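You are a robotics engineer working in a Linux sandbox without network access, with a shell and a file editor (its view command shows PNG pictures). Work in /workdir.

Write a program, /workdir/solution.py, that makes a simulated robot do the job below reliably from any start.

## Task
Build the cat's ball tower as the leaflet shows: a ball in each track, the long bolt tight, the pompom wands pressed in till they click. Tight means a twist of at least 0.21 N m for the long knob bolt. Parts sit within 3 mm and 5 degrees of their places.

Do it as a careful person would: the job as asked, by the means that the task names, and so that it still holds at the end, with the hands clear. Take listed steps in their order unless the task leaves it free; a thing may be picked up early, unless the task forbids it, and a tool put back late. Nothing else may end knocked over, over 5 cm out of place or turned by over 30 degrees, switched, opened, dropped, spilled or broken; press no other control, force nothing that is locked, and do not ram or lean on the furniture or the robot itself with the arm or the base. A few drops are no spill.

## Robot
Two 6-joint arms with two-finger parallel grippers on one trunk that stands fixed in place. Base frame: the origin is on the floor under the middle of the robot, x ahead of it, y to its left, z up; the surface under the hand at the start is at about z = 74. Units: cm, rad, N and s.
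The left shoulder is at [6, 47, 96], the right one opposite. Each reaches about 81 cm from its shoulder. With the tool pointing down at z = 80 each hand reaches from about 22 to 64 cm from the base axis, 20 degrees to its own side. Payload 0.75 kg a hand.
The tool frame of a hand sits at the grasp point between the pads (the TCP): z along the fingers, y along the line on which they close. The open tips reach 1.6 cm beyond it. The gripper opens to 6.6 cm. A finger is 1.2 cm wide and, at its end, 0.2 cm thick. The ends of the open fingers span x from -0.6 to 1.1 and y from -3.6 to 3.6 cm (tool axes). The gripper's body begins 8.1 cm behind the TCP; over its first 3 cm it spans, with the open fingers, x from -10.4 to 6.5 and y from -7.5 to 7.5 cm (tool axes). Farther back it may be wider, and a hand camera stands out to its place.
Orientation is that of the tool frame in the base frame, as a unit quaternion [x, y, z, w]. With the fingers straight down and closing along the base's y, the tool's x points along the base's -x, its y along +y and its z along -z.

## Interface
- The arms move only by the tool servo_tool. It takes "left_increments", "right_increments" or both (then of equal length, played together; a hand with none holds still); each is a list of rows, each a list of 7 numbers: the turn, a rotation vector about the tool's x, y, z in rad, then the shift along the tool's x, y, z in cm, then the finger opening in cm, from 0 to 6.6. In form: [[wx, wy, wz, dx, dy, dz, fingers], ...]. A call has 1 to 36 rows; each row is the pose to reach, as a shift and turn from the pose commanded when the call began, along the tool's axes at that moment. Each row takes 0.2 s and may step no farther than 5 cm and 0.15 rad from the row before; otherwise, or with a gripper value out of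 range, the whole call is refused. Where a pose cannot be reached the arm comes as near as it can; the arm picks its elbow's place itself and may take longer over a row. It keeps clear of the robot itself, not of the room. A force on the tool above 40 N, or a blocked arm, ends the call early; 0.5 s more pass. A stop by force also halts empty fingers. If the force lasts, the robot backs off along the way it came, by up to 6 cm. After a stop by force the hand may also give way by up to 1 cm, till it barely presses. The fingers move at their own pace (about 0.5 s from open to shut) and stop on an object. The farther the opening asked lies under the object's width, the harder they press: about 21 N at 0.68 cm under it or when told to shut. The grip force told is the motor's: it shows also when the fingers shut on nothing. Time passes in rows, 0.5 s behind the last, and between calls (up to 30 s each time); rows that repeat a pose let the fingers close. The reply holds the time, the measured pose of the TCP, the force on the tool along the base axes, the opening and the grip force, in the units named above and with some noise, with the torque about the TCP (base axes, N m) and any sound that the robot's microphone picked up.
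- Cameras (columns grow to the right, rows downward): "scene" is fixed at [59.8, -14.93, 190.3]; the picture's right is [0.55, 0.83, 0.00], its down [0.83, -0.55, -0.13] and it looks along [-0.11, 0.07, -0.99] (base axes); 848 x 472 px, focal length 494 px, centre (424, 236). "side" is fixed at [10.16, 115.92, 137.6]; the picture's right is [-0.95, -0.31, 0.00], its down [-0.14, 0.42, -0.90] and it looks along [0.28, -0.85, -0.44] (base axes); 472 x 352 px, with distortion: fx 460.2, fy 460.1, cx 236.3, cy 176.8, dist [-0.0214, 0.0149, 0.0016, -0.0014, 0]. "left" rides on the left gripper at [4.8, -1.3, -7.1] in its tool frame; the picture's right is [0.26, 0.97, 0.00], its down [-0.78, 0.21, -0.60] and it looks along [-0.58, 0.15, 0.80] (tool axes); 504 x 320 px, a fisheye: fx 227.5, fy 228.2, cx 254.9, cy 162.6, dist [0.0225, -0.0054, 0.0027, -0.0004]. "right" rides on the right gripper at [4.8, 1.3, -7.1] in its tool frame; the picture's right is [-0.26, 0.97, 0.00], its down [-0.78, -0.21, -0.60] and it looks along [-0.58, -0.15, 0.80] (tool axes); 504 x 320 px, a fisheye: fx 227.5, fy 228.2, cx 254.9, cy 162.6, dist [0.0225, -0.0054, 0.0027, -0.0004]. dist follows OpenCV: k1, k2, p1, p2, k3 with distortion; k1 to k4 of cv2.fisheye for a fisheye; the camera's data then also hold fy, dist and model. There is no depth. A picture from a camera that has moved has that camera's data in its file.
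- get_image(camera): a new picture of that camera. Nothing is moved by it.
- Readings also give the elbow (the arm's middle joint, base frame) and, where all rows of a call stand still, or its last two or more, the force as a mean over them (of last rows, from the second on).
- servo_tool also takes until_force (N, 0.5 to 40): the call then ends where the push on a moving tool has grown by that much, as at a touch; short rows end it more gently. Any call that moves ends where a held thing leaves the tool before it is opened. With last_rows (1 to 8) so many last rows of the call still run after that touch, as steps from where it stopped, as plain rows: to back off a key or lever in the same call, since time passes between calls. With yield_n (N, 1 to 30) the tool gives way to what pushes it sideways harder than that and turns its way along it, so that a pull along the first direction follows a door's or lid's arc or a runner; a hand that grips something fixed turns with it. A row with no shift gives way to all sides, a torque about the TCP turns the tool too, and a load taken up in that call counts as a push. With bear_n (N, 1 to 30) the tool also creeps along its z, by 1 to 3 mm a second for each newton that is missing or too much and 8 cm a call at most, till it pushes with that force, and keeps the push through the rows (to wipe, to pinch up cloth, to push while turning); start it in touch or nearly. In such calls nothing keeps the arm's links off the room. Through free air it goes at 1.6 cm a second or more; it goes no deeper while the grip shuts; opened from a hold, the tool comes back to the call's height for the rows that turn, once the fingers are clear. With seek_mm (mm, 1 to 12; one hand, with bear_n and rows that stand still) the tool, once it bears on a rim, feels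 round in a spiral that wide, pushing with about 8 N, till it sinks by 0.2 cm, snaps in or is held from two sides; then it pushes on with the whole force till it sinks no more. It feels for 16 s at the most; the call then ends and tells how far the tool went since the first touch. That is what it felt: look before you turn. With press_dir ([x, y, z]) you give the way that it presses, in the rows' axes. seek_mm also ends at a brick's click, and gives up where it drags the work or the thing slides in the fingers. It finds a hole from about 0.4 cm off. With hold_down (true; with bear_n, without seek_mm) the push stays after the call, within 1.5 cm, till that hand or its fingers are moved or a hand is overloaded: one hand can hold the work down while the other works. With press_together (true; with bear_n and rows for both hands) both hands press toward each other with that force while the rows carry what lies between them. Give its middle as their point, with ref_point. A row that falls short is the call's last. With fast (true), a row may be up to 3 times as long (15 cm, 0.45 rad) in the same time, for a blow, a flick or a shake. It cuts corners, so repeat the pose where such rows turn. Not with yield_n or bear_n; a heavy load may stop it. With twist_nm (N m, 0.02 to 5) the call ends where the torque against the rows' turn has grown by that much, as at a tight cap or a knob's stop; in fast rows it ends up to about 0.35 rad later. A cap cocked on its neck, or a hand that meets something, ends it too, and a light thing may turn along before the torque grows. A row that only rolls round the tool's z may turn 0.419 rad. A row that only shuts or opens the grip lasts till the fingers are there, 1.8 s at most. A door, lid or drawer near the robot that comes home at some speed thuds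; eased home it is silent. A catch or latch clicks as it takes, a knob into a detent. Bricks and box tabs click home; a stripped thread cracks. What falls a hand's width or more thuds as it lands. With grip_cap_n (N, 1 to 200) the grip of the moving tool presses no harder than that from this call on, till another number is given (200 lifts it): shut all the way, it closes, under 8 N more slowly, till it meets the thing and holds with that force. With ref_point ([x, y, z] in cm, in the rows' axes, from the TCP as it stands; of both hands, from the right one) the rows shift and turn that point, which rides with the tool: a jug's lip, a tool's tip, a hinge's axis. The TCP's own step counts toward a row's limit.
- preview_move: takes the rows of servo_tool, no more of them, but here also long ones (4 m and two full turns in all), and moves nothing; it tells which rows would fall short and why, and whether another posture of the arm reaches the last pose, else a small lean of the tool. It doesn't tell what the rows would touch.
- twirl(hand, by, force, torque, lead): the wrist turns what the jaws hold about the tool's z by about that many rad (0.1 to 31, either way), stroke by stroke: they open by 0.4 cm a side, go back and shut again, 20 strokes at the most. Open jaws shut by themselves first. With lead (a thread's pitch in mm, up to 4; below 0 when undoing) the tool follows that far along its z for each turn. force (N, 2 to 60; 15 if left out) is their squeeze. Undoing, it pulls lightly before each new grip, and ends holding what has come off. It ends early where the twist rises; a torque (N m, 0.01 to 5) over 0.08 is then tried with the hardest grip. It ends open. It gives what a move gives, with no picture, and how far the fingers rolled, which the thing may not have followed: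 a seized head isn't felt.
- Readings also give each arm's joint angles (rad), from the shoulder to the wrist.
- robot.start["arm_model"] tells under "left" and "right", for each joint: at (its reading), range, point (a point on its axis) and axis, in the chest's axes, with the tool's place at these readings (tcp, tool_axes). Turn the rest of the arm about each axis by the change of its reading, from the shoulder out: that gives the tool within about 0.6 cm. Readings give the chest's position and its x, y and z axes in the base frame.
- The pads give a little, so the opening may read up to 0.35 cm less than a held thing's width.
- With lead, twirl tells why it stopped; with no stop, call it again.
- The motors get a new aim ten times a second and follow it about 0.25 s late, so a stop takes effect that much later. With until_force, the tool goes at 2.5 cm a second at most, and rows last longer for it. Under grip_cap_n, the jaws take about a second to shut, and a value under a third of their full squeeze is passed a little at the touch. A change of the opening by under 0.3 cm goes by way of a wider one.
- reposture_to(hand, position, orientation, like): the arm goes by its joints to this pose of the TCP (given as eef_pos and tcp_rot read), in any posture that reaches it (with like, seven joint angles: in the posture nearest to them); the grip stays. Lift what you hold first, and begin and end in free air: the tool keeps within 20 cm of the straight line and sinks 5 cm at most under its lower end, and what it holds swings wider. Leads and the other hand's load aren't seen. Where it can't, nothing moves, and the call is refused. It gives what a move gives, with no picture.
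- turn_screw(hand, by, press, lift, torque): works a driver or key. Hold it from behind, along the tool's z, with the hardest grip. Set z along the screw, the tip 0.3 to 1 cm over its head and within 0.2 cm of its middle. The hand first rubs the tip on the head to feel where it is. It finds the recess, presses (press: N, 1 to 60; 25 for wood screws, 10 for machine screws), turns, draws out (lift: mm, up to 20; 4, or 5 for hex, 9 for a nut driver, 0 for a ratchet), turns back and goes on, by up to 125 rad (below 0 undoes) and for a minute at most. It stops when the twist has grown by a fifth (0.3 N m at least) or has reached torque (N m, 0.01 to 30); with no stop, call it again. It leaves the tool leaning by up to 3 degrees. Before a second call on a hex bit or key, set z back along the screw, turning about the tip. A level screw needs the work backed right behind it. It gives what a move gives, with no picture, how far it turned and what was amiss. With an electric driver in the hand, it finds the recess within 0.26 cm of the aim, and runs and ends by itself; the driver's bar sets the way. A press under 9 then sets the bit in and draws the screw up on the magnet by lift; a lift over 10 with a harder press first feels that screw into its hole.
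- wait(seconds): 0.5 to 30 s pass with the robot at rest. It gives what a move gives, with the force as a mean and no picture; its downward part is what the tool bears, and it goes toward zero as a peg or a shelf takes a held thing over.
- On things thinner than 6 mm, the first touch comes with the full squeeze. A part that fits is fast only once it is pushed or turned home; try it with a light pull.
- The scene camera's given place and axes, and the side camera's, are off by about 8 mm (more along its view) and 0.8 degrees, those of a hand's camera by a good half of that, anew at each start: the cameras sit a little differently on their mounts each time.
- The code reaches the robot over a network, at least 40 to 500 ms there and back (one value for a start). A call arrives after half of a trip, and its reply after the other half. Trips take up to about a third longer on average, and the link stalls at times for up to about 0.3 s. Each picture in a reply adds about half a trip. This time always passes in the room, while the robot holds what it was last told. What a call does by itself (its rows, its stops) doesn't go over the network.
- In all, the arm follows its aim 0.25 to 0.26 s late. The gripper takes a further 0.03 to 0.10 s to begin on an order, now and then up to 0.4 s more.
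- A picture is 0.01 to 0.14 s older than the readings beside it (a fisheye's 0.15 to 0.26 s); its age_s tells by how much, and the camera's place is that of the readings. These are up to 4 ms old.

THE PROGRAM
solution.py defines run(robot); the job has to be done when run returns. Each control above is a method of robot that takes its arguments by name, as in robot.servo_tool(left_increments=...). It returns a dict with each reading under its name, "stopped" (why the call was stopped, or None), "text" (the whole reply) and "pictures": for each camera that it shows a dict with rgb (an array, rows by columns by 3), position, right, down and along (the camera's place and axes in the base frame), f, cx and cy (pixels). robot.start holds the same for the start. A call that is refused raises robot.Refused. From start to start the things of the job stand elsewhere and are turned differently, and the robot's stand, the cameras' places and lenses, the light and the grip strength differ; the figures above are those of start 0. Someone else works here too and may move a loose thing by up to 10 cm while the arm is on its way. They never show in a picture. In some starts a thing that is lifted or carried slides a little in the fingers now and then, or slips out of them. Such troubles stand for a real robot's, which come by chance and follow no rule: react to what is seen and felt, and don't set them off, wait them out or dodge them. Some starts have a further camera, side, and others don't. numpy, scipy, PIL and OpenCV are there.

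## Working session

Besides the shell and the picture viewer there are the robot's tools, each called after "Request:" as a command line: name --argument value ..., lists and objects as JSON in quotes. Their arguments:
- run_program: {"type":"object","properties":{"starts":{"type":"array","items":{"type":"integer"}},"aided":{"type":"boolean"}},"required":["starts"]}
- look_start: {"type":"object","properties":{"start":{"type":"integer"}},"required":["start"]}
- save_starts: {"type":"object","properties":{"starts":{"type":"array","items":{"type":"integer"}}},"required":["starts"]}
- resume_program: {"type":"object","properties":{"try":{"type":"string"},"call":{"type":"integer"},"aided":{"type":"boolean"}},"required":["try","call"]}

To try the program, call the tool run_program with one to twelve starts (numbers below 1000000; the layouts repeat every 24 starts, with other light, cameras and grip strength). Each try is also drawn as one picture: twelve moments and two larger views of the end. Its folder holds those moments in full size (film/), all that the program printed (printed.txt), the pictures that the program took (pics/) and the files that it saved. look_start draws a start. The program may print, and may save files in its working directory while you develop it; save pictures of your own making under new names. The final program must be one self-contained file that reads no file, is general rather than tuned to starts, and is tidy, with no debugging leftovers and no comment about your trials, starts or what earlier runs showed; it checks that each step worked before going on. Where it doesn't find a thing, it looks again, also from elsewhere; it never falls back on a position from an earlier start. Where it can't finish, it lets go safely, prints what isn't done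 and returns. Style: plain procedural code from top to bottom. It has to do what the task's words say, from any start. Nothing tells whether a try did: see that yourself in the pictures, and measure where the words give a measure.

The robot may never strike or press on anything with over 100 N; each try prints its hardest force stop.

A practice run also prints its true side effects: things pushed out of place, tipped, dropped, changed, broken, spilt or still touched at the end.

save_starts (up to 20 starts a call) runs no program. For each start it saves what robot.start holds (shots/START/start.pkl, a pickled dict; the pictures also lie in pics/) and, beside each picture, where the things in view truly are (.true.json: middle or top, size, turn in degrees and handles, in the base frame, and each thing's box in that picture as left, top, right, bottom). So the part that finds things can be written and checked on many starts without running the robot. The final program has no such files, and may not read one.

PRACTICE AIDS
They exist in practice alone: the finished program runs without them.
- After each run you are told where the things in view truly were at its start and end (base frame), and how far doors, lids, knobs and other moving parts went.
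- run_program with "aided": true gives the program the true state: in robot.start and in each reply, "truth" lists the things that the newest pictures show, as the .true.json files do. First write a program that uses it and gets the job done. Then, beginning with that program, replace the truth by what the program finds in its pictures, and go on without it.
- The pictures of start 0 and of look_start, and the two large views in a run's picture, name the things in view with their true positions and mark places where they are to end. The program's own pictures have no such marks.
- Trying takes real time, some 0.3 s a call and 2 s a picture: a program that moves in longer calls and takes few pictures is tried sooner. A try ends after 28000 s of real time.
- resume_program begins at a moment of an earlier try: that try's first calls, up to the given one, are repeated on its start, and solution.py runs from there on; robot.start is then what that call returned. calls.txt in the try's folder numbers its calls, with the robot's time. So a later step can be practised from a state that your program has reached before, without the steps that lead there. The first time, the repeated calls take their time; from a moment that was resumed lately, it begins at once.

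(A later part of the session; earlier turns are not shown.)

```bash
cd /workdir && wc -l src/*.py && cat src/e_plan.py
```

```text
   142 src/a_head.py
   322 src/b_arm.py
   425 src/c_vision.py
   144 src/d_find.py
   357 src/e_plan.py
   277 src/f_map.py
   349 src/g_hand.py
   453 src/h_fit.py
   125 src/k_main.py
    60 src/x0.py
    83 src/x1.py
    90 src/x2.py
    75 src/x3.py
    19 src/x4.py
     1 src/x5.py
    42 src/x6.py
    16 src/x7.py
    79 src/y_dev.py
  3059 total
# ---------------------------------------------------------------- keeping clear of things
# A thing is a dict of kind, pose T and state: loose, held, built, fixed, or doubtful for a holder of unknown height.

WORLD = {"things": [], "shift": np.zeros(3), "failures": [], "absences": [], "free places": [], "brought": False,
         "idle twists": []}
DICE = np.random.default_rng(0)
BRUSH = -0.4
# Boxes (least and greatest corner) that the arms stay out of: the robot's own bench, and what adjoins the table's ends.
BENCH = np.array([(-30, -70, 0), (18.5, 70, 86)])
TABLE_ENDS = np.array([[(-200, -200, 0), (200, -69, 250)], [(-10, 60, 0), (200, 200, 89)]])


def things(state, kind=None):
    return [thing for thing in WORLD["things"] if thing["state"] == state and kind in (None, thing["kind"])]


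def solids(kind):
    """A thing as hollow cylinders: inner radius, outer radius, bottom, top."""
    if kind in HUB:
        radius, bottom, top = SHAPES[kind][0]
        return [(-9, HUB[kind], bottom, top), (-9, radius, bottom, -GROOVE), (radius - RIM, radius, bottom, top)]
    return [(-9, *cylinder) for cylinder in SHAPES[kind]]


def distance_to(kind, T, spheres):
    local = apply(inverse(T), spheres[..., :3])
    r, z = np.hypot(local[..., 0], local[..., 1]), local[..., 2]
    least = np.inf
    for inner, outer, bottom, top in solids(kind):
        across, along = np.maximum(inner - r, r - outer), np.maximum(bottom - z, z - top)
        gap = np.hypot(np.maximum(across, 0), np.maximum(along, 0)) + np.minimum(np.maximum(across, along), 0)
        least = np.minimum(least, (gap - spheres[..., 3]).min(-1))
    return least


def between(a, b):
    """The least gap between each set of spheres in a and the spheres b."""
    batches = np.array_split(a[..., :3].reshape(-1, 3), 1 + a.size // 8000)
    gaps = np.concatenate([(cdist(centres, b[:, :3]) - b[:, 3]).min(1) for centres in batches])
    return (gaps.reshape(a.shape[:-1]) - a[..., 3]).min(-1)


def from_fingers(tools, points, narrowest, widest):
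    """How far points stay from the fingers of each tool, at all openings between two."""
    x, y, z = np.moveaxis((points - tools[:, None, :3, 3]) @ tools[:, :3, :3], -1, 0)
    x0, x1, y0, y1 = (np.interp(-z, -FINGER[:, 0], column) for column in FINGER.T[1:])
    return np.max([x0 - x, x - x1, narrowest / 2 + y0 - abs(y), abs(y) - widest / 2 - y1, z - FINGER[0, 0], -8 - z], 0).min(1)


def part_spheres(kind):
    if kind in DISCS:
        radius, bottom, _ = SHAPES[kind][0]
        centres = np.vstack([circle(bottom / 2 * UP, r, int(3 * r), "", 0)[0] for r in (radius - 1, radius - 4.5)])
        return np.c_[centres, np.full(len(centres), 1.1)]
    if kind == "ball":
        return np.array([[0, 0, 0, BALL]])
    return np.array([(0, 0, z, radius) for radius, bottom, top in SHAPES[kind]
                     for z in np.linspace(bottom + radius, top - radius, 2 + int(top - bottom))])


def underside(kind, T):
    """The point under a part's middle, level with its lowest point."""
    spheres = placed(T, part_spheres(kind))
    return np.array([*spheres[:, :2].mean(0), (spheres[:, 2] - spheres[:, 3]).min()])


def room_for(hand, tools, gap, skip=None, load=None, partner=False, wary=False):
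    """How far the arm stays from the table, the things and the other arm, for each of these tool poses.

    If wary, it counts up to 1 cm less round the tower's upper discs, which tip at a touch.
    """
    body = hand_spheres(gap)
    body[:, 3] += 0.7 * (body[:, 3] > 0)
    if load is not None:
        body = np.vstack([body, placed(load["grip"], part_spheres(load["kind"]))])
    spheres = np.concatenate([placed(tools, body), link_spheres(hand, tools)], -2)
    solid = spheres[0, :, 3] > 0
    room = (spheres[..., 2] - spheres[..., 3] - np.where(solid, BOARD, TABLE - 2)).min(-1)
    for least, greatest in [BENCH, *WORLD.get("table ends", [])]:
        outside = length(spheres[..., :3] - np.clip(spheres[..., :3], least, greatest))
        room = np.minimum(room, (outside - spheres[..., 3]).min(-1) - 1)
    low, high = spheres[..., :3].min((0, 1)), spheres[..., :3].max((0, 1))
    for thing in WORLD["things"]:
        centre, size = thing["T"][:3, 3], np.abs(SHAPES[thing["kind"]]).max()
        if thing is not skip and thing["state"] != "held" and length(centre - np.clip(centre, low, high)) < size + 7:
            gap = distance_to(thing["kind"], thing["T"], spheres)
            if wary and thing["state"] != "loose" and thing["kind"] in DISCS[1:] + ("tower",):
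                gap = np.interp(gap, (-0.2, 0.3, 1.2, 100), (BRUSH, -0.15, 0.2, 99))
            room = np.minimum(room, np.maximum(gap - 0.3, 0.2 + 0.03 * gap) if thing["state"] == "doubtful" else gap)
    far = ARMS[other(hand)]
    others = [placed(far["tool"], PALM), link_spheres(other(hand), far["tool"])]
    if not partner:
        others.append(placed(far["tool"], hand_spheres(far["gap"])[::4] + [0, 0, 0, 1]))
        if far["load"]:
            others.append(placed(far["tool"] @ far["load"]["grip"], part_spheres(far["load"]["kind"])))
    return np.minimum(room, between(spheres[:, solid | (np.arange(len(solid)) % 4 == 0)], np.vstack(others)) - 1)


def effort(hand, tools, gap, backs=(), rises=(), **options):
    """A cost for each tool pose, with the ways drawn back and raised from it; infinite where the arm cannot go."""
    flat = tools.reshape(-1, 4, 4)
    stations = np.array([flat] + [drawn_back(flat, back) for back in backs] + [pose(rise * UP) @ flat for rise in rises])
    cost = strain(hand, stations).max(0)
    room = np.full(len(flat), 3.0)
    for poses in stations:
        alive = np.isfinite(cost) & (room > BRUSH)
        if alive.any():
            room[alive] = np.minimum(room[alive], room_for(hand, poses[alive], gap, **options))
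    cost += np.where(room > BRUSH, 1.2 / np.maximum(room, 0.2) - 0.4 + 30 * np.maximum(0.2 - room, 0), np.inf)
    return (cost + 0.15 * (joints(hand, flat)[:, [3, 5]] ** 2).sum(1)).reshape(tools.shape[:-2])


def route(hand, start, goal):
    """By how much the way between two poses lacks room, and its joint path.

    It goes over the lowest height that keeps clear, and if need be swings round where the arm is folded most.
    """
    arm, best = ARMS[hand], (np.inf, None)
    even = np.linspace(0, 1, 30)[:, None]
    outward = length(goal[:2, 3] - arm["shoulder"][:2]) > length(start[:2, 3] - arm["shoulder"][:2])
    folded = np.clip(1.5 * even - 0.5 * ((np.arange(6) > 0) == outward), 0, 1)
    for height, shares in product((0, 84, 89, 94, 100, 106, 112, 119), (even, folded)):
        up, down = (joints(hand, line(T, raised(T, max(height - T[2, 3], 0)), 10)) for T in (start, goal))
        path = np.vstack([up, up[-1] + shares * (down[-1] - up[-1]), down[::-1]])
        path = np.clip(ndimage.uniform_filter1d(np.pad(path, ((2, 2), (0, 0)), "edge"), 5, 0, mode="nearest"), LOWEST, HIGHEST)
        path[:, 2] = np.maximum(path[:, 2], min(0.65, path[0, 2], path[-1, 2]))
        tools = np.array([tool_pose(hand, q) for q in path])
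        room = room_for(hand, tools, max(arm["gap"], arm["opening"]), load=arm["load"])
        ends = [room[k] + 0.25 * length(length((tools - tools[k]) * [5, 5, 5, 1])) - 0.4 for k in (0, -1)]
        lack = (np.minimum(np.min(ends, 0), 3.0) - room).max()
        if lack < best[0] - 0.1:
            best = (lack, path)
        if lack <= 0:
            break
    if best[0] > 0: note("route", hand, height, best[0])  # dev
    return best


def home(hand):
    """The arm folded back over the robot's own bench; with a part in it the hand stays over the table, beside the tower."""
    side, shoulder = 1 if hand == "right" else -1, ARMS[hand]["shoulder"]
    if not ARMS[hand]["load"]:
        return pose(shoulder + [-3, 23 * side, 10], aim(97 * DEG * side))
    point = np.array([*WORLD["middle"][:2], 99]) - [7, 30 * side, 0]
    return pose(point, aim(bearing(point - shoulder), (55 if ARMS[hand]["load"]["kind"] == "bolt" else 15) * DEG))


def travel(robot, hand, goal):
    """A move through free air, by way of the arm's home if the direct way is too tight."""
    arm = ARMS[hand]
    lack, path = route(hand, arm["tool"], goal)
    if lack > 1:
        lacks, legs = zip(route(hand, arm["tool"], home(hand)), route(hand, home(hand), goal))
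        if max(lacks) < lack - 0.5:
            path = np.vstack(legs)
    follow(robot, hand, paced(hand, path, 3.2 if arm["load"] else 4.4))


def park(robot, hand):
    if length((ARMS[hand]["tool"] - home(hand))[:3, 3]) > 3:
        travel(robot, hand, home(hand))


def loaded_hand():
    return next((hand for hand in HANDS if ARMS[hand]["load"]), None)


def empty_first():
    return sorted(HANDS, key=lambda hand: ARMS[hand]["load"] is not None)


# ---------------------------------------------------------------- ways to hold a part

HEADINGS = np.arange(36) * 10 * DEG
TURNS = np.array([pose(R=rot_z(heading)) for heading in HEADINGS])
FLIP = pose(R=rot_x(np.pi))
HAND_OVER, PUT_DOWN = 5.0, 20.0
BOLT_RELEASE = 0.4
BOLT_AXIS = np.outer(np.linspace(-18, 0, 10), UP)


def styles(kind):
    """Ways to hold a part: upside down or not, the pinched point, the lean in degrees, a cost to fit it so, and any roll."""
    if kind in HUB:
        return [(0, (0, side * (SHAPES[kind][0][0] - RIM / 2), -0.85), lean, (lean / 22) ** 2)
                for side in (-1, 1) for lean in (-12, 0, 12, 22, 32, 40)]
    if kind == "roof":
        return [(0, (0, 0, 0.8), lean, (lean / 30) ** 2) for lean in (0, 10, 20, 28, 35, 42)]
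    if kind == "ball":
        return ([(flip, (0, 0, 0), lean, 0) for flip in (0, 1) for lean in (0, 15, 28, 38, 46, 53, 60)]
                + [(0, -short * aim(0, lean * DEG)[:, 2], lean, 2, roll)
                   for short in (0, 0.3, 0.6, 1.7) for lean in (44, 49, 53, 57) for roll in (-150, -130, -45, -25, 0, 25, 45, 130, 150)])
    if kind == "bolt":
        return ([(0, (0.1, 0, -14.3), lean, ((lean - 55) / 8) ** 2) for lean in (53, 58, 64)]
                + [(0, (np.sign(lean) * (0.6 - 0.035 * down), 0, -down), lean, np.inf)
                   for down in (8.0, 6.0, 10.0, 4.5, 12.0, 3.0, 14.0) for lean in (60, 75, 90, 105, 118, -65, -90, -115)])
    across = (60, 75, 90, 105, 120, -60, -75, -90, -105, -120)
    if kind == "wand":
        return ([(0, (0, 0, 0.55), lean, ((lean - 33) / 10) ** 2) for lean in (30, 38, 46, 52)]
                + [(0, (0, 0, -0.9), lean, np.inf) for lean in (108, 120, 135, 150, -108, -120, -135, -150)]
                + [(0, (0, 0, 0.7), lean, np.inf) for lean in across])
    return ([(flip, (0, 0, up), lean, ((lean - 32) / 13) ** 2 + 3 * (up - 0.8))
             for flip in (0, 1) for up in (0.8, 1.1) for lean in (12, 23, 31, 38, 45)]
            + [(flip, (0, 0, up), lean, np.inf) for flip, up in ((0, 1.05), (1, 1.05), (0, 0)) for lean in across])


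def grasps(kind):
    """Tool poses in the part's frame, by style and heading."""
    return np.array([(FLIP if flip else np.eye(4)) @ TURNS @ pinching(point, aim(0, lean * DEG) @ rot_z(sum(roll) * DEG))
                     for flip, point, lean, _, *roll in styles(kind)])


def placings(kind, place, grip):
    """All poses in the tower's frame in which a part is in its place."""
    if kind == "ball":
        turns = np.array([pose(R=aim(heading, lean * DEG) @ grip[:3, :3]) for heading in HEADINGS[::2] for lean in (10, 25, 40)])
        return np.vstack([pose(turn[:3, :3] @ place[:3, 3]) @ turns for turn in TURNS[::3]])
    return place @ (TURNS[::12] if kind in DISCS else TURNS)


def out_of_sight(point, eyes):
    """From which of these places a post, a wand or the knob hides a point; all in the tower's frame."""
    hidden = np.zeros(len(eyes), bool)
    for thing in things("built"):
        inward = inverse(thing["place"])
        for radius, bottom, top in SHAPES[thing["kind"]] if thing["kind"] in LYING else []:
            hidden |= pierces(apply(inward, point), apply(inward, eyes), (radius + 0.5, bottom - 1.5, top), 1.0)
    return hidden


def placing_effort(hand, kind, poses, grasp):
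    tools = WORLD["tower"] @ poses @ grasp
    if kind == "bolt":
        lowest = BOLT_RELEASE - apply(grasp, PINCH)[2]
        return effort(hand, pose(lowest * UP) @ tools, 1.5, backs=(4,), rises=(4, 7))
    cost = effort(hand, tools, WIDTHS[kind] + 0.9, backs=(3,), rises=(5,))
    if kind in ("post", "wand"):
        mouth = apply(poses[0], (SHAPES[kind][0][1] + PIN) * UP)
        cost += 5 * out_of_sight(mouth, (poses @ grasp @ ARMS[hand]["mount"])[:, :3, 3])
    return cost + 8 * (1 + tools[..., 2, 2]) if kind == "ball" else cost


def fitting_costs(kind, place):
    """For each hand and grasp, the cost of fitting the part with it."""
    table, costs = grasps(kind), {}
    for hand in HANDS:
        costs[hand], known = np.full(table.shape[:2], np.inf), {}
        for k, (_, point, lean, cost, *_) in enumerate(styles(kind)):
            if kind in DISCS:
                costs[hand][k] = cost + np.tile(placing_effort(hand, kind, place, table[k]).reshape(3, 12).min(0), 3)
            elif np.isfinite(cost):
                key = kind == "ball" or (point, lean)
                if key not in known:
                    # The part may come to sit a little steeper in the fingers than planned, which costs reach.
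                    planned, steeper = (pinching(point, aim(0, (lean - less) * DEG)) for less in (0, 5))
                    planned, steeper = (placing_effort(hand, kind, placings(kind, place, inverse(grasp)), grasp).min()
                                        for grasp in (planned, steeper))
                    known[key] = planned + 6 * np.isinf(steeper)
                costs[hand][k] = cost + known[key]
    return costs


def cost_to_go(kind, costs, hand):
    """The cost of getting a part fitted from each grasp: at once, by the other hand, handed back, or put down first."""
    passed, returned = HAND_OVER + costs[other(hand)].min(), 2 * HAND_OVER + costs[hand].min()
    if kind == "wand":
        # Two hands share a wand's foot only with one high and one low on it, and it is fitted from high.
        low = np.array([[style[1][2] < 0] for style in styles(kind)])
        passed, returned = np.where(low, passed, np.inf), np.where(low, np.inf, returned)
    if kind == "post":
        # A post held by its middle leaves no room for the other hand.
        middle = np.array([[style[1][2] == 0] for style in styles(kind)])
        passed, returned = np.where(middle, np.inf, passed), np.where(middle, np.inf, returned)
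    return np.minimum(costs[hand], np.minimum(np.minimum(passed, returned), PUT_DOWN + min(map(np.min, costs.values()))))


def lies(thing):
    return thing["kind"] in LYING and abs(thing["T"][2, 2]) < 0.5


def taking_costs(hand, thing, table):
    """The cost of getting this hand onto a loose thing and away with it, for each grasp in a table."""
    kind, tools = thing["kind"], thing["T"] @ table
    dig = underside(kind, thing["T"])[2] - placed(tools, hand_spheres(WIDTHS[kind] + 0.8))[..., 2].min(-1)
    usable = (tools[..., 2, 2] < (-0.4 if kind == "ball" else -0.45)) & (np.abs(tools[..., 2, 1]) < 0.66)
    usable &= dig < (0.45 if kind == "post" else 0.3)
    cost = np.full(usable.shape, np.inf)
    if usable.any():
        cost[usable] = effort(hand, tools[usable], WIDTHS[kind] + 1.0, backs=(2, 5, 9), rises=(5,), skip=thing, wary=True)
    if kind == "ball":
        cost += 30 * length(table[..., :3, :3] @ PINCH + table[..., :3, 3]) ** 2
    return cost + 5 * (1 + tools[..., 2, 2]) + 4 * np.abs(tools[..., 2, 1]) + np.interp(dig, (0, 0.3, 0.45), (0, 1.8, 7))


def best_grasp(hand, thing, costs, chance, near=None):
    """The cheapest way for this hand to take a loose thing: its cost and the tool's pose in the thing's frame.

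    For a post that lies awkwardly, the grasps between the usual ones are tried too.
    """
    kind, found = thing["kind"], []
    usual = grasps(kind)
    rest = cost_to_go(kind, costs, hand) + chance * DICE.random(usual.shape[:2])
    for along, spin in product((0, -0.3, 0.3), (0, -3.3, 3.3)):
        table = pose(along * UP, rot_z(spin * DEG)) @ usual
        cost = taking_costs(hand, thing, table) + rest + 5 * abs(along)
        if near is not None:
            cost += np.minimum(3 * np.abs(thing["T"] @ table - near)[..., :3, :3].max((-1, -2)), 1)
        best = np.unravel_index(cost.argmin(), cost.shape)
        found.append((cost[best], table[best]))
        if kind != "post" or not lies(thing) or cost[best] < rest[best] + 6:
            break
    return min(found, key=lambda way: way[0])


def plan_meeting(giver, costs):
    """Where one hand holds a part out over the table, and the grasp with which the other takes it; or None."""
    taker, thing = other(giver), ARMS[giver]["load"]
    kind, grip = thing["kind"], thing["grip"]
    table, cost = grasps(kind).reshape(-1, 4, 4), cost_to_go(kind, costs, taker).ravel()
    cost[cost >= PUT_DOWN + min(map(np.min, costs.values()))] = np.inf
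    unrolled = np.repeat([len(style) == 4 for style in styles(kind)], len(HEADINGS))
    table, cost = table[unrolled], cost[unrolled]
    holder = placed(inverse(grip), hand_spheres(ARMS[giver]["gap"]))
    openings = WIDTHS[kind], WIDTHS[kind] + 2.2
    apart = np.min([between(placed(table, hand_spheres(opening)), holder) for opening in openings]
                   + [from_fingers(table, holder[:, :3], *openings)], 0)
    cost = np.where(apart > 0.3, cost + 3.5 / np.clip(apart, 0.3, 3), np.inf)
    keep = np.isfinite(cost) & (cost < cost.min() + 5)
    table, cost = table[keep], cost[keep]

    count, tower = 1500, WORLD["tower"][:3, 3]
    near = tower[0] - (8 if kind in DISCS else 15)
    points = DICE.uniform([near, max(tower[1] + 14, -12), 83], [near + 14, 24, 99], (count, 3))
    if kind in DISCS:
        parts = np.array([pose(point, rot_z(DICE.uniform(0, 2 * np.pi))) for point in points])
    else:
        turns = DICE.uniform([-50, 20, -170], [50, 115, 170], (count, 3)) * DEG
        parts = np.array([pinching(point, aim(bearing(point - ARMS[giver]["shoulder"]) + a, b) @ rot_z(c)) @ grip
                          for point, (a, b, c) in zip(points, turns)])
    giving = effort(giver, parts @ inverse(grip), WIDTHS[kind] + 1.5, backs=(5,), load=thing, partner=True)
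    giving += 0.12 * (points[:, 2] - 83)
    chosen = np.argsort(giving)[:300]
    tools = parts[chosen, None] @ table
    total = giving[chosen, None] + cost
    total = total + strain(taker, drawn_back(tools, -2.5)) / 2 + 4 * np.maximum(tools[..., 2, :3] @ [-0.3, 0, 0.95] + 0.35, 0)
    rough = total + strain(taker, tools) + 0.15 * (joints(taker, tools)[..., [3, 5]] ** 2).sum(-1)
    rows, columns = np.unravel_index(np.argsort(rough, None)[:500], rough.shape)
    if not len(rows):
        return None
    total = total[rows, columns] + effort(taker, tools[rows, columns], WIDTHS[kind] + 2.5, backs=(5, 10), partner=True)
    if not np.isfinite(total.min()):
        return None
    best = total.argmin()
    note("meeting", total[best], parts[chosen[rows[best]]][:3, 3])  # dev
    return parts[chosen[rows[best]]] @ inverse(grip), table[columns[best]]
```

```bash
cd /workdir && cat src/g_hand.py
```

```text
# ---------------------------------------------------------------- taking parts

def see_shaft(cam, guess, span):
    """The bolt from close by: its shaft is sought across the picture, and then its knob along the shaft."""
    def scores(T, kind, shifts):
        return agreement(cam, T, part_model(kind), shifts) + match(cam, T, part_model(kind), shifts, 0.2)

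    def best_shift(T, shifts, with_knob):
        shaft = scores(T, "shaft", shifts)
        total = shaft + 0.6 * np.maximum(scores(T, "knob", shifts), 0.5) if with_knob else shaft
        total = total - 0.1 * length((apply(T, nearest) + shifts - pivot) / [span, span, min(span, 1.0)]) ** 2
        best = total.argmax()
        return shifted(T, shifts[best]), total[best] - 8 * length(step_to(guess, T)[3:]) ** 2, shaft[best] / 1.4

    nearest = np.clip(apply(inverse(guess), cam["T"][:3, 3])[2], -15, -4) * UP
    T, pivot = guess, apply(guess, nearest)
    across = unit(np.cross(guess[:3, 2], pivot - cam["T"][:3, 3]))
    axes = np.array([guess[:3, 2], np.cross(across, guess[:3, 2]), across])
    for reach, turns in ((span, np.linspace(-2, 2, 9) * (0.5 + span)), (0.2, np.linspace(-1, 1, 5))):
        sizes = np.array([[reach], [min(reach, 1)], [reach]]) * axes
        shifts = np.stack(np.meshgrid(0, np.linspace(-1, 1, 5), np.linspace(-1, 1, 61)), -1).reshape(-1, 3) @ sizes
        swung = [pose(apply(T, nearest), rot(turn * DEG * axes[1])) @ pose(-apply(T, nearest)) @ T for turn in turns]
        T = best_of(*(best_shift(each, shifts, False) for each in swung))[0]
        T, _, quality = best_shift(T, grid(1, 0.1) @ sizes, True)
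    keep_fit(cam, "bolt", T, quality, guess)  # dev
    return T, quality


def see_part(cam, kind, guess, span, tilt=3 * DEG):
    """A part's pose near a guess, and how well it fits."""
    model = part_model(kind)
    spread = [span] * 3 + [tilt, tilt, max(tilt, 6 * DEG)]
    best = fit(cam, guess, model, spread, reaches=(10, 6, 3, 2))
    if best[1] < 0.8 or span > 0.6:
        rough = search(cam, guess, model, span, max(span / 6, 0.1), np.linspace(-span, span, 7))
        best = best_of(best, fit(cam, rough, model, spread, guess, (10, 6, 3, 2)))
    if kind in LYING:
        rough = best[0] if best[1] > 0.5 else guess
        shifts = grid(0.6, 0.06, np.linspace(-0.6, 0.6, 5)) @ swing(UP, unit((rough - cam["T"])[:3, 3])).T
        rough = shifted(rough, shifts[agreement(cam, rough, model, shifts).argmax()])
        best = best_of(best, fit(cam, rough, model, spread, guess, (4, 3, 2)))
    keep_fit(cam, kind, *best, guess)  # dev
    return best


def locate(cam, thing):
    """Lays the map onto a close picture and finds the thing in it, also where it has been moved or has fallen."""
    kind, shifts = thing["kind"], grid(3, 0.25)
    near = [each for each in things("loose") + [top_disc()] if length(each["T"][:3, 3] - thing["T"][:3, 3]) < 18]
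    votes = sum(match(cam, each["T"], lambda eye: outline(each["kind"], eye), shifts, 0.4) * (1 + (each is thing)) for each in near)
    votes = ndimage.gaussian_filter(votes.reshape(25, 25), 1).ravel() - 0.03 * length(shifts)
    guess = shifted(thing["T"], shifts[votes.argmax()])
    for built in things("built", kind):
        if kind in LYING and built["place"][2, 3] > top_disc()["place"][2, 3]:
            cover_part(cam, kind, shifted(built["T"], shifts[votes.argmax()]), 6)
    if kind in DISCS:
        T, quality = fit_disc(cam, guess, kind, 2)
    else:
        T, quality = see_shaft(cam, thing["T"], 3.0) if kind == "bolt" else see_part(cam, kind, guess, 1.0)
    keep_fit(cam, kind, T, quality, thing["T"])  # dev
    if quality < 0.7 and kind not in DISCS:
        reach = 8 if kind == "wand" else 3
        others = loose_in(cam, kind, around(guess[:3, 3], reach))
        for found in [each for each in others if length((each["T"] - guess)[:3, 3]) < 2 * reach][:2]:
            T, quality = best_of((T, quality), see_part(cam, kind, found["T"], 1.0, 8 * DEG))
    if quality < 0.55:
        raise Trouble(f"the {kind} is not where it was seen")
    shift_map(T[:3, 3] - thing["T"][:3, 3] if length((T - guess)[:2, 3]) < 1.2 else shifts[votes.argmax()])
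    thing["T"] = T


def close_in(robot, hand, kind, T, grasp, backs):
    """Goes in along the fingers onto a grasp, looking at each of these distances. Gives the part's pose."""
    for back in backs:
        settle(robot, hand, drawn_back(T @ grasp, back), within=0.4, speed=2.0)
        cam = look(robot, hand)
        seen, quality = see_shaft(cam, T, 0.75) if kind == "bolt" else see_part(cam, kind, T, 0.5, 1.5 * DEG)
        if quality > 0.4:
            T = seen
        elif back:
            raise Trouble(f"the {kind} has gone from under the hand")
    goals = np.array([drawn_back(stretched(hand, T @ grasp, 3 * DEG), back) for back in np.linspace(0, 0.4, 9)])
    goal = goals[np.maximum(joints(hand, goals)[:, 1], HIGHEST[1]).argmin()]
    adjust(robot, hand, goal)
    beyond_tips = kind == "ball" and (inverse(ARMS[hand]["tool"]) @ T)[2, 3] > FINGER[0, 0] + 0.2
    wedged = kind == "post" and lies({"kind": kind, "T": T}) and not ARMS[other(hand)]["load"]
    if beyond_tips or length(miss_at(hand, goal, PINCH)[:3]) > (0.8 if kind == "ball" or wedged else 0.5):
        raise Trouble(f"the fingers do not get to the {kind}")
    return T


def take_hold(robot, hand, kind, T):
    """Shuts the fingers on a part. Gives its pose in the tool's frame."""
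    arm = ARMS[hand]
    grip = inverse(arm["tool"]) @ T
    fingers(robot, hand, WIDTHS[kind] + 0.5)
    fingers(robot, hand, 0)
    note("gap", kind, arm["gap"])  # dev
    if not max(WIDTHS[kind] - 0.45, 0.1) < arm["gap"] < WIDTHS[kind] + 0.35:
        fingers(robot, hand, WIDTHS[kind] + 1.5)
        raise Trouble(f"the fingers missed the {kind}")
    return grip @ FLIP if kind == "post" and apply(inverse(grip), PINCH)[2] < 0 else grip


def see_rod(cam, kind, tool, grip, span=0.64):
    """A slim part between the fingers, where it can only have slid and swung."""
    def score(turn):
        T = tool @ pose(PINCH, rot_y(turn * DEG)) @ pose(-PINCH) @ grip
        scores = agreement(cam, T, model, shifts) - 0.025 * length(shifts) / span - 0.001 * abs(turn)
        return shifted(T, shifts[scores.argmax()]), scores.max()

    model, shifts = part_model("thread" if kind == "bolt" else kind), grid(span, 0.08)[:, [0, 2, 1]] @ tool[:3, :3].T
    grip = pose(grip[:3, 3] * [1, 0, 1], swing(grip[:3, 2], unit(grip[:3, 2] * [1, 0, 1])) @ grip[:3, :3])
    axes, skew = np.kron(np.eye(2), tool[:3, :3]), (0.1 if kind == "bolt" else 1.5) * DEG
    spread = axes / np.array([0.3, 0.02, 0.3, skew, 4 * DEG, skew]) ** 2 @ axes.T
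    best = (None, -1)
    for turns in (np.linspace(-8, 8, 25 if kind == "bolt" else 5), range(-60, 61, 5)):
        if best[1] < 0.65:
            best = best_of(best, fit(cam, best_of(*map(score, turns))[0], model, spread, reaches=(4, 3, 2)))
    keep_fit(cam, kind, *best, tool @ grip)  # dev
    return best


def see_load(cam, hand, span=0.4):
    """Measures anew how a part sits in the fingers; for the shiny bolt one camera is not enough."""
    arm, load = ARMS[hand], ARMS[hand]["load"]
    if load["kind"] == "bolt":
        return 0.0
    if load["kind"] in LYING:
        T, quality = see_rod(cam, load["kind"], arm["tool"], load["grip"])
    else:
        T, quality = see_part(cam, load["kind"], arm["tool"] @ load["grip"], span)
        for turn in (0, -12, 12, -25, 25, -40, 40):
            if quality < 0.6:
                guess = arm["tool"] @ pose(PINCH, rot_y(turn * DEG)) @ pose(-PINCH) @ load["grip"]
                T, quality = best_of((T, quality), see_part(cam, load["kind"], guess, 1.0, 8 * DEG))
    if quality > 0.4:
        load["grip"] = inverse(arm["tool"]) @ T
    note("  grip", apply(inverse(load["grip"]), PINCH), load["grip"][:3, 2])  # dev
    return quality


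def on_tower(T):
    return length((T - WORLD["tower"])[:2, 3]) < SHAPES["base"][0][0]


def cheapest_way(thing, costs, grown=False):
    """The cost, grasp and hand for taking a loose thing, now or once the tower has grown."""
    present = WORLD["things"]
    WORLD["things"] = present + [{"kind": "tower", "state": "fixed", "T": WORLD["tower"]}] * grown
    ways = [best_grasp(hand, thing, costs, 2 * failures_at(thing)) + (hand,) for hand in HANDS]
    WORLD["things"] = present
    return min(ways, key=lambda way: way[0])


def rank(thing, costs):
    """How late a loose thing is best taken, with the hand and grasp; early if the growing tower would get in the way."""
    cost, grasp, hand = cheapest_way(thing, costs)
    distance = length((thing["T"] - WORLD["tower"])[:2, 3])
    now = later = min(cost, 100)
    if thing["kind"] in ("post", "ball") and distance < 30:
        later = min(cheapest_way(thing, costs, True)[0], 100)
    if thing["kind"] == "post" and distance < 17:
        now = min(now, 25)
    if thing["kind"] == "ball":
        turn = -(now + later) / 10 + 30 * (failures_at(thing) > 3)
    else:
        turn = now - 1.5 * np.clip(later - now, 0, 25) + (1.5 if later > now + 25 else 6) * failures_at(thing)
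    note("  rank", thing["T"][:3, 3], hand, cost, later) if now > 15 else 0  # dev
    return turn - 8 * thing["score"] - 30 * on_tower(thing["T"]) * (failures_at(thing) < 2), hand, thing, grasp if np.isfinite(cost) else None


def pick_up(robot, kind, costs):
    """Takes the handiest loose part of a kind off the table. Gives the hand."""
    if not things("loose", kind):
        hunt(robot, kind)
    _, hand, thing, grasp = min((rank(thing, costs) for thing in things("loose", kind)), key=lambda choice: choice[0])
    note("pick", kind, hand, thing["T"][:3, 3], _ + 8 * thing["score"], "lean", *([] if grasp is None else [np.arccos(-grasp[2, 2]) / DEG, "z", apply(grasp, PINCH)[2]]), "lying" * int(thing["T"][2, 2] < .5))  # dev
    chance = 2 * failures_at(thing)
    for record in ("failures", "absences"):
        WORLD[record].append((kind, thing["T"][:3, 3]))
    if grasp is not None:
        park(robot, other(hand))
        ARMS[hand]["opening"] = 6.6
        travel(robot, hand, drawn_back(thing["T"] @ grasp, 11 if kind == "wand" else 9))
        cam = look(robot, hand)
    else:
        hand = nearest_hand(thing["T"][:3, 3])
        cam = look_down(robot, hand, thing["T"][:3, 3], 9, 45)
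    if cam is None:
        raise Trouble(f"no hand can get at a {kind}")
    arm = ARMS[hand]
    locate(cam, thing)
    WORLD["absences"].pop()
    lying = kind != "bolt" and lies(thing)
    if lying:
        WORLD["things"] += [{"kind": "cup", "state": "fixed", "T": T} for T in spot_cups(cam, underside(kind, thing["T"]))]
    cost, grasp = best_grasp(hand, thing, costs, chance, arm["tool"])
    if lying: note("cups", len(things("fixed", "cup")), cost, apply(grasp, PINCH)[2])  # dev
    if not np.isfinite(cost):
        raise Trouble(f"the {hand} hand cannot get at the {kind}")
    for _ in range(2):
        ready = drawn_back(thing["T"] @ grasp, 10)
        if length(step_to(arm["tool"], ready) * [1, 1, 1, 15, 15, 15]) > 4:
            travel(robot, hand, ready)
            locate(look(robot, hand), thing)
            cost, better = best_grasp(hand, thing, costs, 0, arm["tool"])
            grasp = better if kind == "ball" and np.isfinite(cost) else grasp
    if kind == "ball" and length(apply(grasp, PINCH)) > 1:
        raise Trouble(f"the ball lies beyond the {hand} hand's reach")
    room = room_for(hand, (thing["T"] @ grasp)[None], WIDTHS[kind] + 1.0, skip=thing)[0]
    arm["opening"] = WIDTHS[kind] + (0.7 if chance else 0.9 if lying else 1.0 + float(np.clip(room - 0.3, 0, 1.3)))
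    if kind == "bolt":
        close_in(robot, hand, kind, thing["T"], drawn_back(grasp, 1.5), (2.5, 0))
        touch_down(robot, hand, 2.5)
        T = arm["tool"] @ inverse(grasp)
    else:
        T = close_in(robot, hand, kind, thing["T"], grasp, (3,) if kind == "ball" else (3.5, 0))
    thing["grip"] = take_hold(robot, hand, kind, T)
    thing["state"], arm["load"] = "held", thing
    if not on_tower(T):
        WORLD["free places"].append((kind, underside(kind, T)))
    glide(robot, hand, raised(arm["tool"], 5), 1.8)
    if see_load(look(robot, hand), hand, 1.0 if kind in HUB else 0.4) < 0.35 and kind in ("post", "wand"):
        glide(robot, hand, raised(arm["tool"], -5), 1.8, free=False)
        let_go(robot, hand)
        raise Trouble(f"what the hand took does not look like a {kind}")
    WORLD["failures"].pop()
    return hand


def let_go(robot, hand, back=5.0):
    arm = ARMS[hand]
    thing, arm["load"] = arm["load"], None
    fingers(robot, hand, WIDTHS[thing["kind"]] + 0.9)
    glide(robot, hand, drawn_back(arm["tool"], back), 1.8)


def resting_place(hand, load, costs=None):
    """The cost and the tool's pose for putting a part down, best where a disc has lain or else on bare wood.

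    With the costs of fitting the part, it also counts how easy it will be to take again.
    """
    kind, grip, area = load["kind"], load["grip"], WORLD["area"]
    roomy = HUB if kind == "bolt" else DISCS
    turns = np.array([pose(R=aim(heading, lean * DEG)) for heading in HEADINGS for lean in range(-45, 50, 6)])
    slant = np.arccos(np.clip((turns @ grip)[:, 2, 2], -1, 1))
    unrest = np.minimum(slant + {"bolt": 1, "wand": 0.3}.get(kind, 0), np.abs(slant - np.pi / 2) + 9 * (kind in DISCS)) * (kind != "ball")
    turns = np.array([shifted(turn, -underside(kind, turn @ grip)) for turn in turns])
    points = top_view(WORLD["view"], WORLD["view"]["free"], area + [6, -4, 5, -5], BOARD, 2.0)[1].reshape(-1, 3)
    known = [(place, 10 * (was not in roomy)) for was, place in WORLD["free places"] if was == kind != "bolt" or was in roomy]
    places = np.array([place for place, _ in known] + list(points[np.argsort(-bare_room(WORLD["view"], area, points))[:120]]))
    tools = np.array([pose(place) @ turns for place in places])
    spheres = placed(tools @ grip, part_spheres(kind)[::-4])
    room = (bare_room(WORLD["view"], area, spheres) - spheres[..., 3]).min(-1)
    cost = np.interp(room, (-0.5, 0.5, 1.5, 4), (60, 30, 17, 11))
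    cost[:len(known)] = np.reshape([doubt for _, doubt in known], (-1, 1))
    tools, cost = tools.reshape(-1, 4, 4), (cost + 25 * unrest).ravel()
    likely = np.argsort(cost + strain(hand, pose(4 * UP) @ tools))[:1500]
    tools, cost = tools[likely], cost[likely]
    cost += effort(hand, pose(2 * UP) @ tools, WIDTHS[kind] + 1, rises=(4,), backs=(3,), load=load, wary=True)
    if costs and kind in LYING:
        for k in np.argsort(cost)[:90:2]:
            cost[k] += min(cheapest_way(dict(load, T=tools[k] @ grip), costs, kind == "bolt")[0], 50) - 50
    return cost.min(), tools[cost.argmin()]


def set_down(robot, hand, costs=None):
    cost, tool = resting_place(hand, ARMS[hand]["load"], costs)
    if not np.isfinite(cost):
        raise Trouble(f"the {hand} hand reaches no place to put its part down")
    note("set down", cost, tool[:3, 3])  # dev
    travel(robot, hand, raised(tool, 4))
    glide(robot, hand, tool, 1.2, free=False)
    let_go(robot, hand)


def see_offer(cam, kind, guess):
    """A part that the other hand holds out, where the two arms' readings may disagree by several cm."""
    if kind in DISCS:
        return best_of(fit_disc(cam, guess, kind, 4), see_part(cam, kind, guess, 2.4, 5 * DEG))
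    shifts = grid(6.6, 0.3, np.linspace(-4, 4, 5)) @ swing(UP, unit((guess - cam["T"])[:3, 3])).T
    inner = ndimage.minimum_filter(cam["free"], 31, mode="constant")
    shifts = shifts[(length(shifts) < 7) & (sample(inner, project(cam, guess[:3, 3] + shifts)) > 0.5)]
    scores, found = match(cam, guess, part_model(kind), shifts, 0.3) - 0.03 * length(shifts), [see_part(cam, kind, guess, 1.2)]
    for _ in range(3):
        shift = shifts[scores.argmax()]
        scores[length(shifts - shift) < 1.4] = -1
        found.append(see_part(cam, kind, shifted(guess, shift), 0.8, 6 * DEG))
    return max(found, key=lambda each: each[1] - 0.03 * length((each[0] - guess)[:3, 3]))


def hand_over(robot, giver, tool, grasp):
    """Passes a part to the other hand, and gives that hand."""
    taker, thing = other(giver), ARMS[giver]["load"]
    kind = thing["kind"]
    travel(robot, giver, tool)
    see_load(look(robot, giver), giver)
    T = ARMS[giver]["tool"] @ thing["grip"]
    ARMS[taker]["opening"] = 6.6
    travel(robot, taker, drawn_back(T @ grasp, 8))
    T, quality = see_offer(look(robot, taker), kind, T)
    if quality < 0.45:
        raise Trouble(f"the {taker} hand does not see the {kind} held out to it")
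    ARMS[taker]["opening"] = WIDTHS[kind] + (1.8 if kind in ("post", "wand") else 2.8)
    T = close_in(robot, taker, kind, T, drawn_back(grasp, -1.0 if kind == "bolt" else 0), (5, 2.5, 0))
    thing["grip"] = take_hold(robot, taker, kind, T)
    ARMS[taker]["load"] = thing
    let_go(robot, giver)
    see_load(look(robot, taker), taker, 1.0 if kind in HUB else 0.4)
    return taker


def best_placing(hand, poses):
    """Of these poses in the tower's frame, the one that suits the part as it is held; None if none does."""
    load = ARMS[hand]["load"]
    cost = placing_effort(hand, load["kind"], poses, inverse(load["grip"]))
    note("placing", cost.min())  # dev
    return poses[cost.argmin()] if np.isfinite(cost.min()) else None


def sits_well(kind, grip):
    """Whether a part is held so that the hand's camera sees its lower end on the way into a hole."""
    if kind == "bolt":
        return grip[2, 2] < -0.15 and grip[0, 2] < 0 and apply(inverse(grip), PINCH)[2] < -13.3
    return kind not in LYING or grip[2, 2] < -0.55 and grip[0, 2] < 0.1


def fetch(robot, kind, place):
    """Gets a part into a hand that can fit it. Gives the hand and the part's pose to be in the tower's frame."""
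    costs = fitting_costs(kind, place)
    hand = loaded_hand() or pick_up(robot, kind, costs)
    if ARMS[hand]["load"]["kind"] != kind:
        raise Trouble(f"the {hand} hand still holds another part")
    for _ in range(4):
        grip = ARMS[hand]["load"]["grip"]
        if sits_well(kind, grip):
            park(robot, other(hand))
            goal = best_placing(hand, placings(kind, place, grip))
            if goal is not None:
                return hand, goal
        meeting = None if kind == "bolt" and np.isfinite(costs[hand].min()) else plan_meeting(hand, costs)
        if meeting is None:
            break
        hand = hand_over(robot, hand, *meeting)
    set_down(robot, hand, costs)
    raise Trouble(f"the {kind} does not come to sit well in a hand")
```

```bash
cd /workdir && cat src/k_main.py; cat tools/ed.py; cat tools/build.sh
```

```text
# ---------------------------------------------------------------- the job

def farthest_first(points):
    tower = WORLD["tower"]
    shoulder = ARMS[nearest_hand(tower[:3, 3])]["shoulder"]
    return sorted(points, key=lambda point: -length(apply(tower, point) - shoulder))


def leaflet_steps():
    """The parts in the leaflet's order, each with its place."""
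    steps = []
    for floor, (below, above) in enumerate(zip(DISCS, DISCS[1:])):
        top = 5.0 * floor
        steps += [("post", pose(hole + (top + 1.5) * UP)) for hole in farthest_first(hole_places(below))]
        steps.append(("ball", pose([(HUB[below] + SHAPES[below][0][0] - RIM) / 2, 0, top - GROOVE + BALL])))
        steps.append((above, pose((top + 3.0 - SHAPES[above][0][1]) * UP)))
    roof = steps[-1][1][2, 3]
    steps.append(("bolt", pose((roof + 2.2) * UP)))
    return steps + [("wand", pose(hole + (roof + 1.2) * UP)) for hole in farthest_first(hole_places("roof"))]


def lay_bolt_aside(robot, place):
    """Moves the bolt to an open spot if it lies where the growing tower would get in the way of taking it."""
    hand = loaded_hand()
    if hand is None:
        if not things("loose", "bolt"):
            hunt(robot, "bolt")
        bolt, anyhow = things("loose", "bolt")[0], dict.fromkeys(HANDS, np.zeros(grasps("bolt").shape[:2]))
        now, later = (cheapest_way(bolt, anyhow, grown)[0] for grown in (False, True))
        distance = length((apply(bolt["T"], BOLT_AXIS) - WORLD["tower"][:3, 3])[:, :2]).min()
        if np.isinf(now) or later < now + 4 and distance > 14.3:
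            return
        hand = pick_up(robot, "bolt", anyhow)
    set_down(robot, hand, fitting_costs("bolt", place))


def fit_part(robot, kind, place):
    """Gets one part into its place, unless the last one that left the fingers has come to sit there."""
    action = {"post": fit_post, "ball": fit_ball, "bolt": fit_bolt, "wand": fit_wand}.get(kind, fit_disc_on_posts)
    there = WORLD["brought"] and not loaded_hand() and in_place(robot, kind, place)
    if not there and not action(robot, kind, place):
        raise Trouble(f"the {kind} does not sit in its place")
    WORLD["brought"] = False
    SOUNDS.clear()
    add_to_tower(kind, place)


def back_off(robot):
    """Gets both hands out of whatever they are near."""
    for hand in empty_first():
        arm = ARMS[hand]
        if arm["load"] and arm["load"]["kind"] == "wand" and clicked():
            let_go(robot, hand)
        load = arm["load"]
        if not load and arm["opening"] < arm["gap"] + 0.1 and arm["gap"] < 6:
            fingers(robot, hand, arm["gap"] + 0.8, grip_cap_n=200)
        if room_for(hand, arm["tool"][None], arm["gap"], load=load)[0] > 3:
            continue
        goal = drawn_back(arm["tool"], 4)
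        if load:
            foot, top = underside(load["kind"], arm["tool"] @ load["grip"]), top_disc()["T"][:3, 3]
            goal = raised(arm["tool"], max(4, (top[2] + 5 - foot[2]) * (length((foot - top)[:2]) < 4)))
        glide(robot, hand, goal, 1.5)


def keep_trying(robot, action, *details, attempts=14):
    """Does one step, beginning anew with a fresh look at the table after each mishap."""
    for attempt in range(attempts):
        try:
            if attempt:
                back_off(robot)
            if things("built"):
                survey(robot)
            for hand in HANDS:
                if ARMS[hand]["load"] and attempt % 2 == 0:
                    set_down(robot, hand)
                    survey(robot)
            return action(robot, *details)
        except MISHAPS as mishap:
            note("TROUBLE", mishap, "" if isinstance(mishap, Trouble) else traceback.format_exc())  # dev
            DEV["troubles"].append(str(mishap))  # dev
            if len(DEV["troubles"]) > DEV["patience"]: raise  # dev
            last = mishap
    raise last


def clear_hands(robot):
    """Puts down what is still held and takes both arms away from the work."""
    for attempt in range(4):
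        try:
            if attempt or loaded_hand():
                back_off(robot)
            for hand in empty_first():
                if ARMS[hand]["load"]:
                    set_down(robot, hand)
                park(robot, hand)
            return
        except MISHAPS as mishap:
            print(f"Clearing the hands: {mishap}")


def run(robot):
    robot = Spy(robot); DEV["truth"] = robot.truth  # dev
    set_up_arms(robot)
    try:
        keep_trying(robot, find_base)
        keep_trying(robot, find_holder)
        with suppress(*MISHAPS):
            keep_trying(robot, lay_bolt_aside, dict(leaflet_steps())["bolt"], attempts=3)
        WORLD["steps"] = leaflet_steps()  # dev
        for kind, place in leaflet_steps():
            keep_state(len(things("built")) - 1)  # dev
            keep_trying(robot, fit_part, kind, place)
            if kind == "bolt":
                keep_state("tighten")  # dev
                keep_trying(robot, tighten_bolt, place)
        print("The tower is built.")
    except MISHAPS as mishap:
        missing = {kind: count - len(things("built", kind)) for kind, count in COUNTS.items() if kind != "base"}
        parts = ", ".join(f"{count} x {kind}" for kind, count in missing.items() if count)
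        print(f"Not done, as {mishap}. Still to be fitted: {parts}.")
    clear_hands(robot)
    keep_state("end"); print(len(things("built")) - 1, len(DEV["troubles"]))  # dev


"""helpers: sub(file, old, new), redo(file, name, text) replaces a top-level function, cut(file, name)"""
import re,glob
def path(f): return glob.glob('/workdir/src/'+f+'*.py')[0]
def sub(f,a,b):
    p=path(f);s=open(p).read();assert s.count(a)==1,(f,a,s.count(a));open(p,'w').write(s.replace(a,b))
def redo(f,name,text):
    p=path(f);s=open(p).read();m=re.search(r'^def %s\(.*?(?=^\S|\Z)'%name,s,re.S|re.M);assert m,name
    open(p,'w').write(s[:m.start()]+(text.strip('\n')+'\n\n\n' if text else '')+s[m.end():])
def cut(f,name): redo(f,name,'')
cd /workdir; cat src/[a-w]_*.py src/y_dev.py $1 > solution.py; python3 -c "import solution"
```

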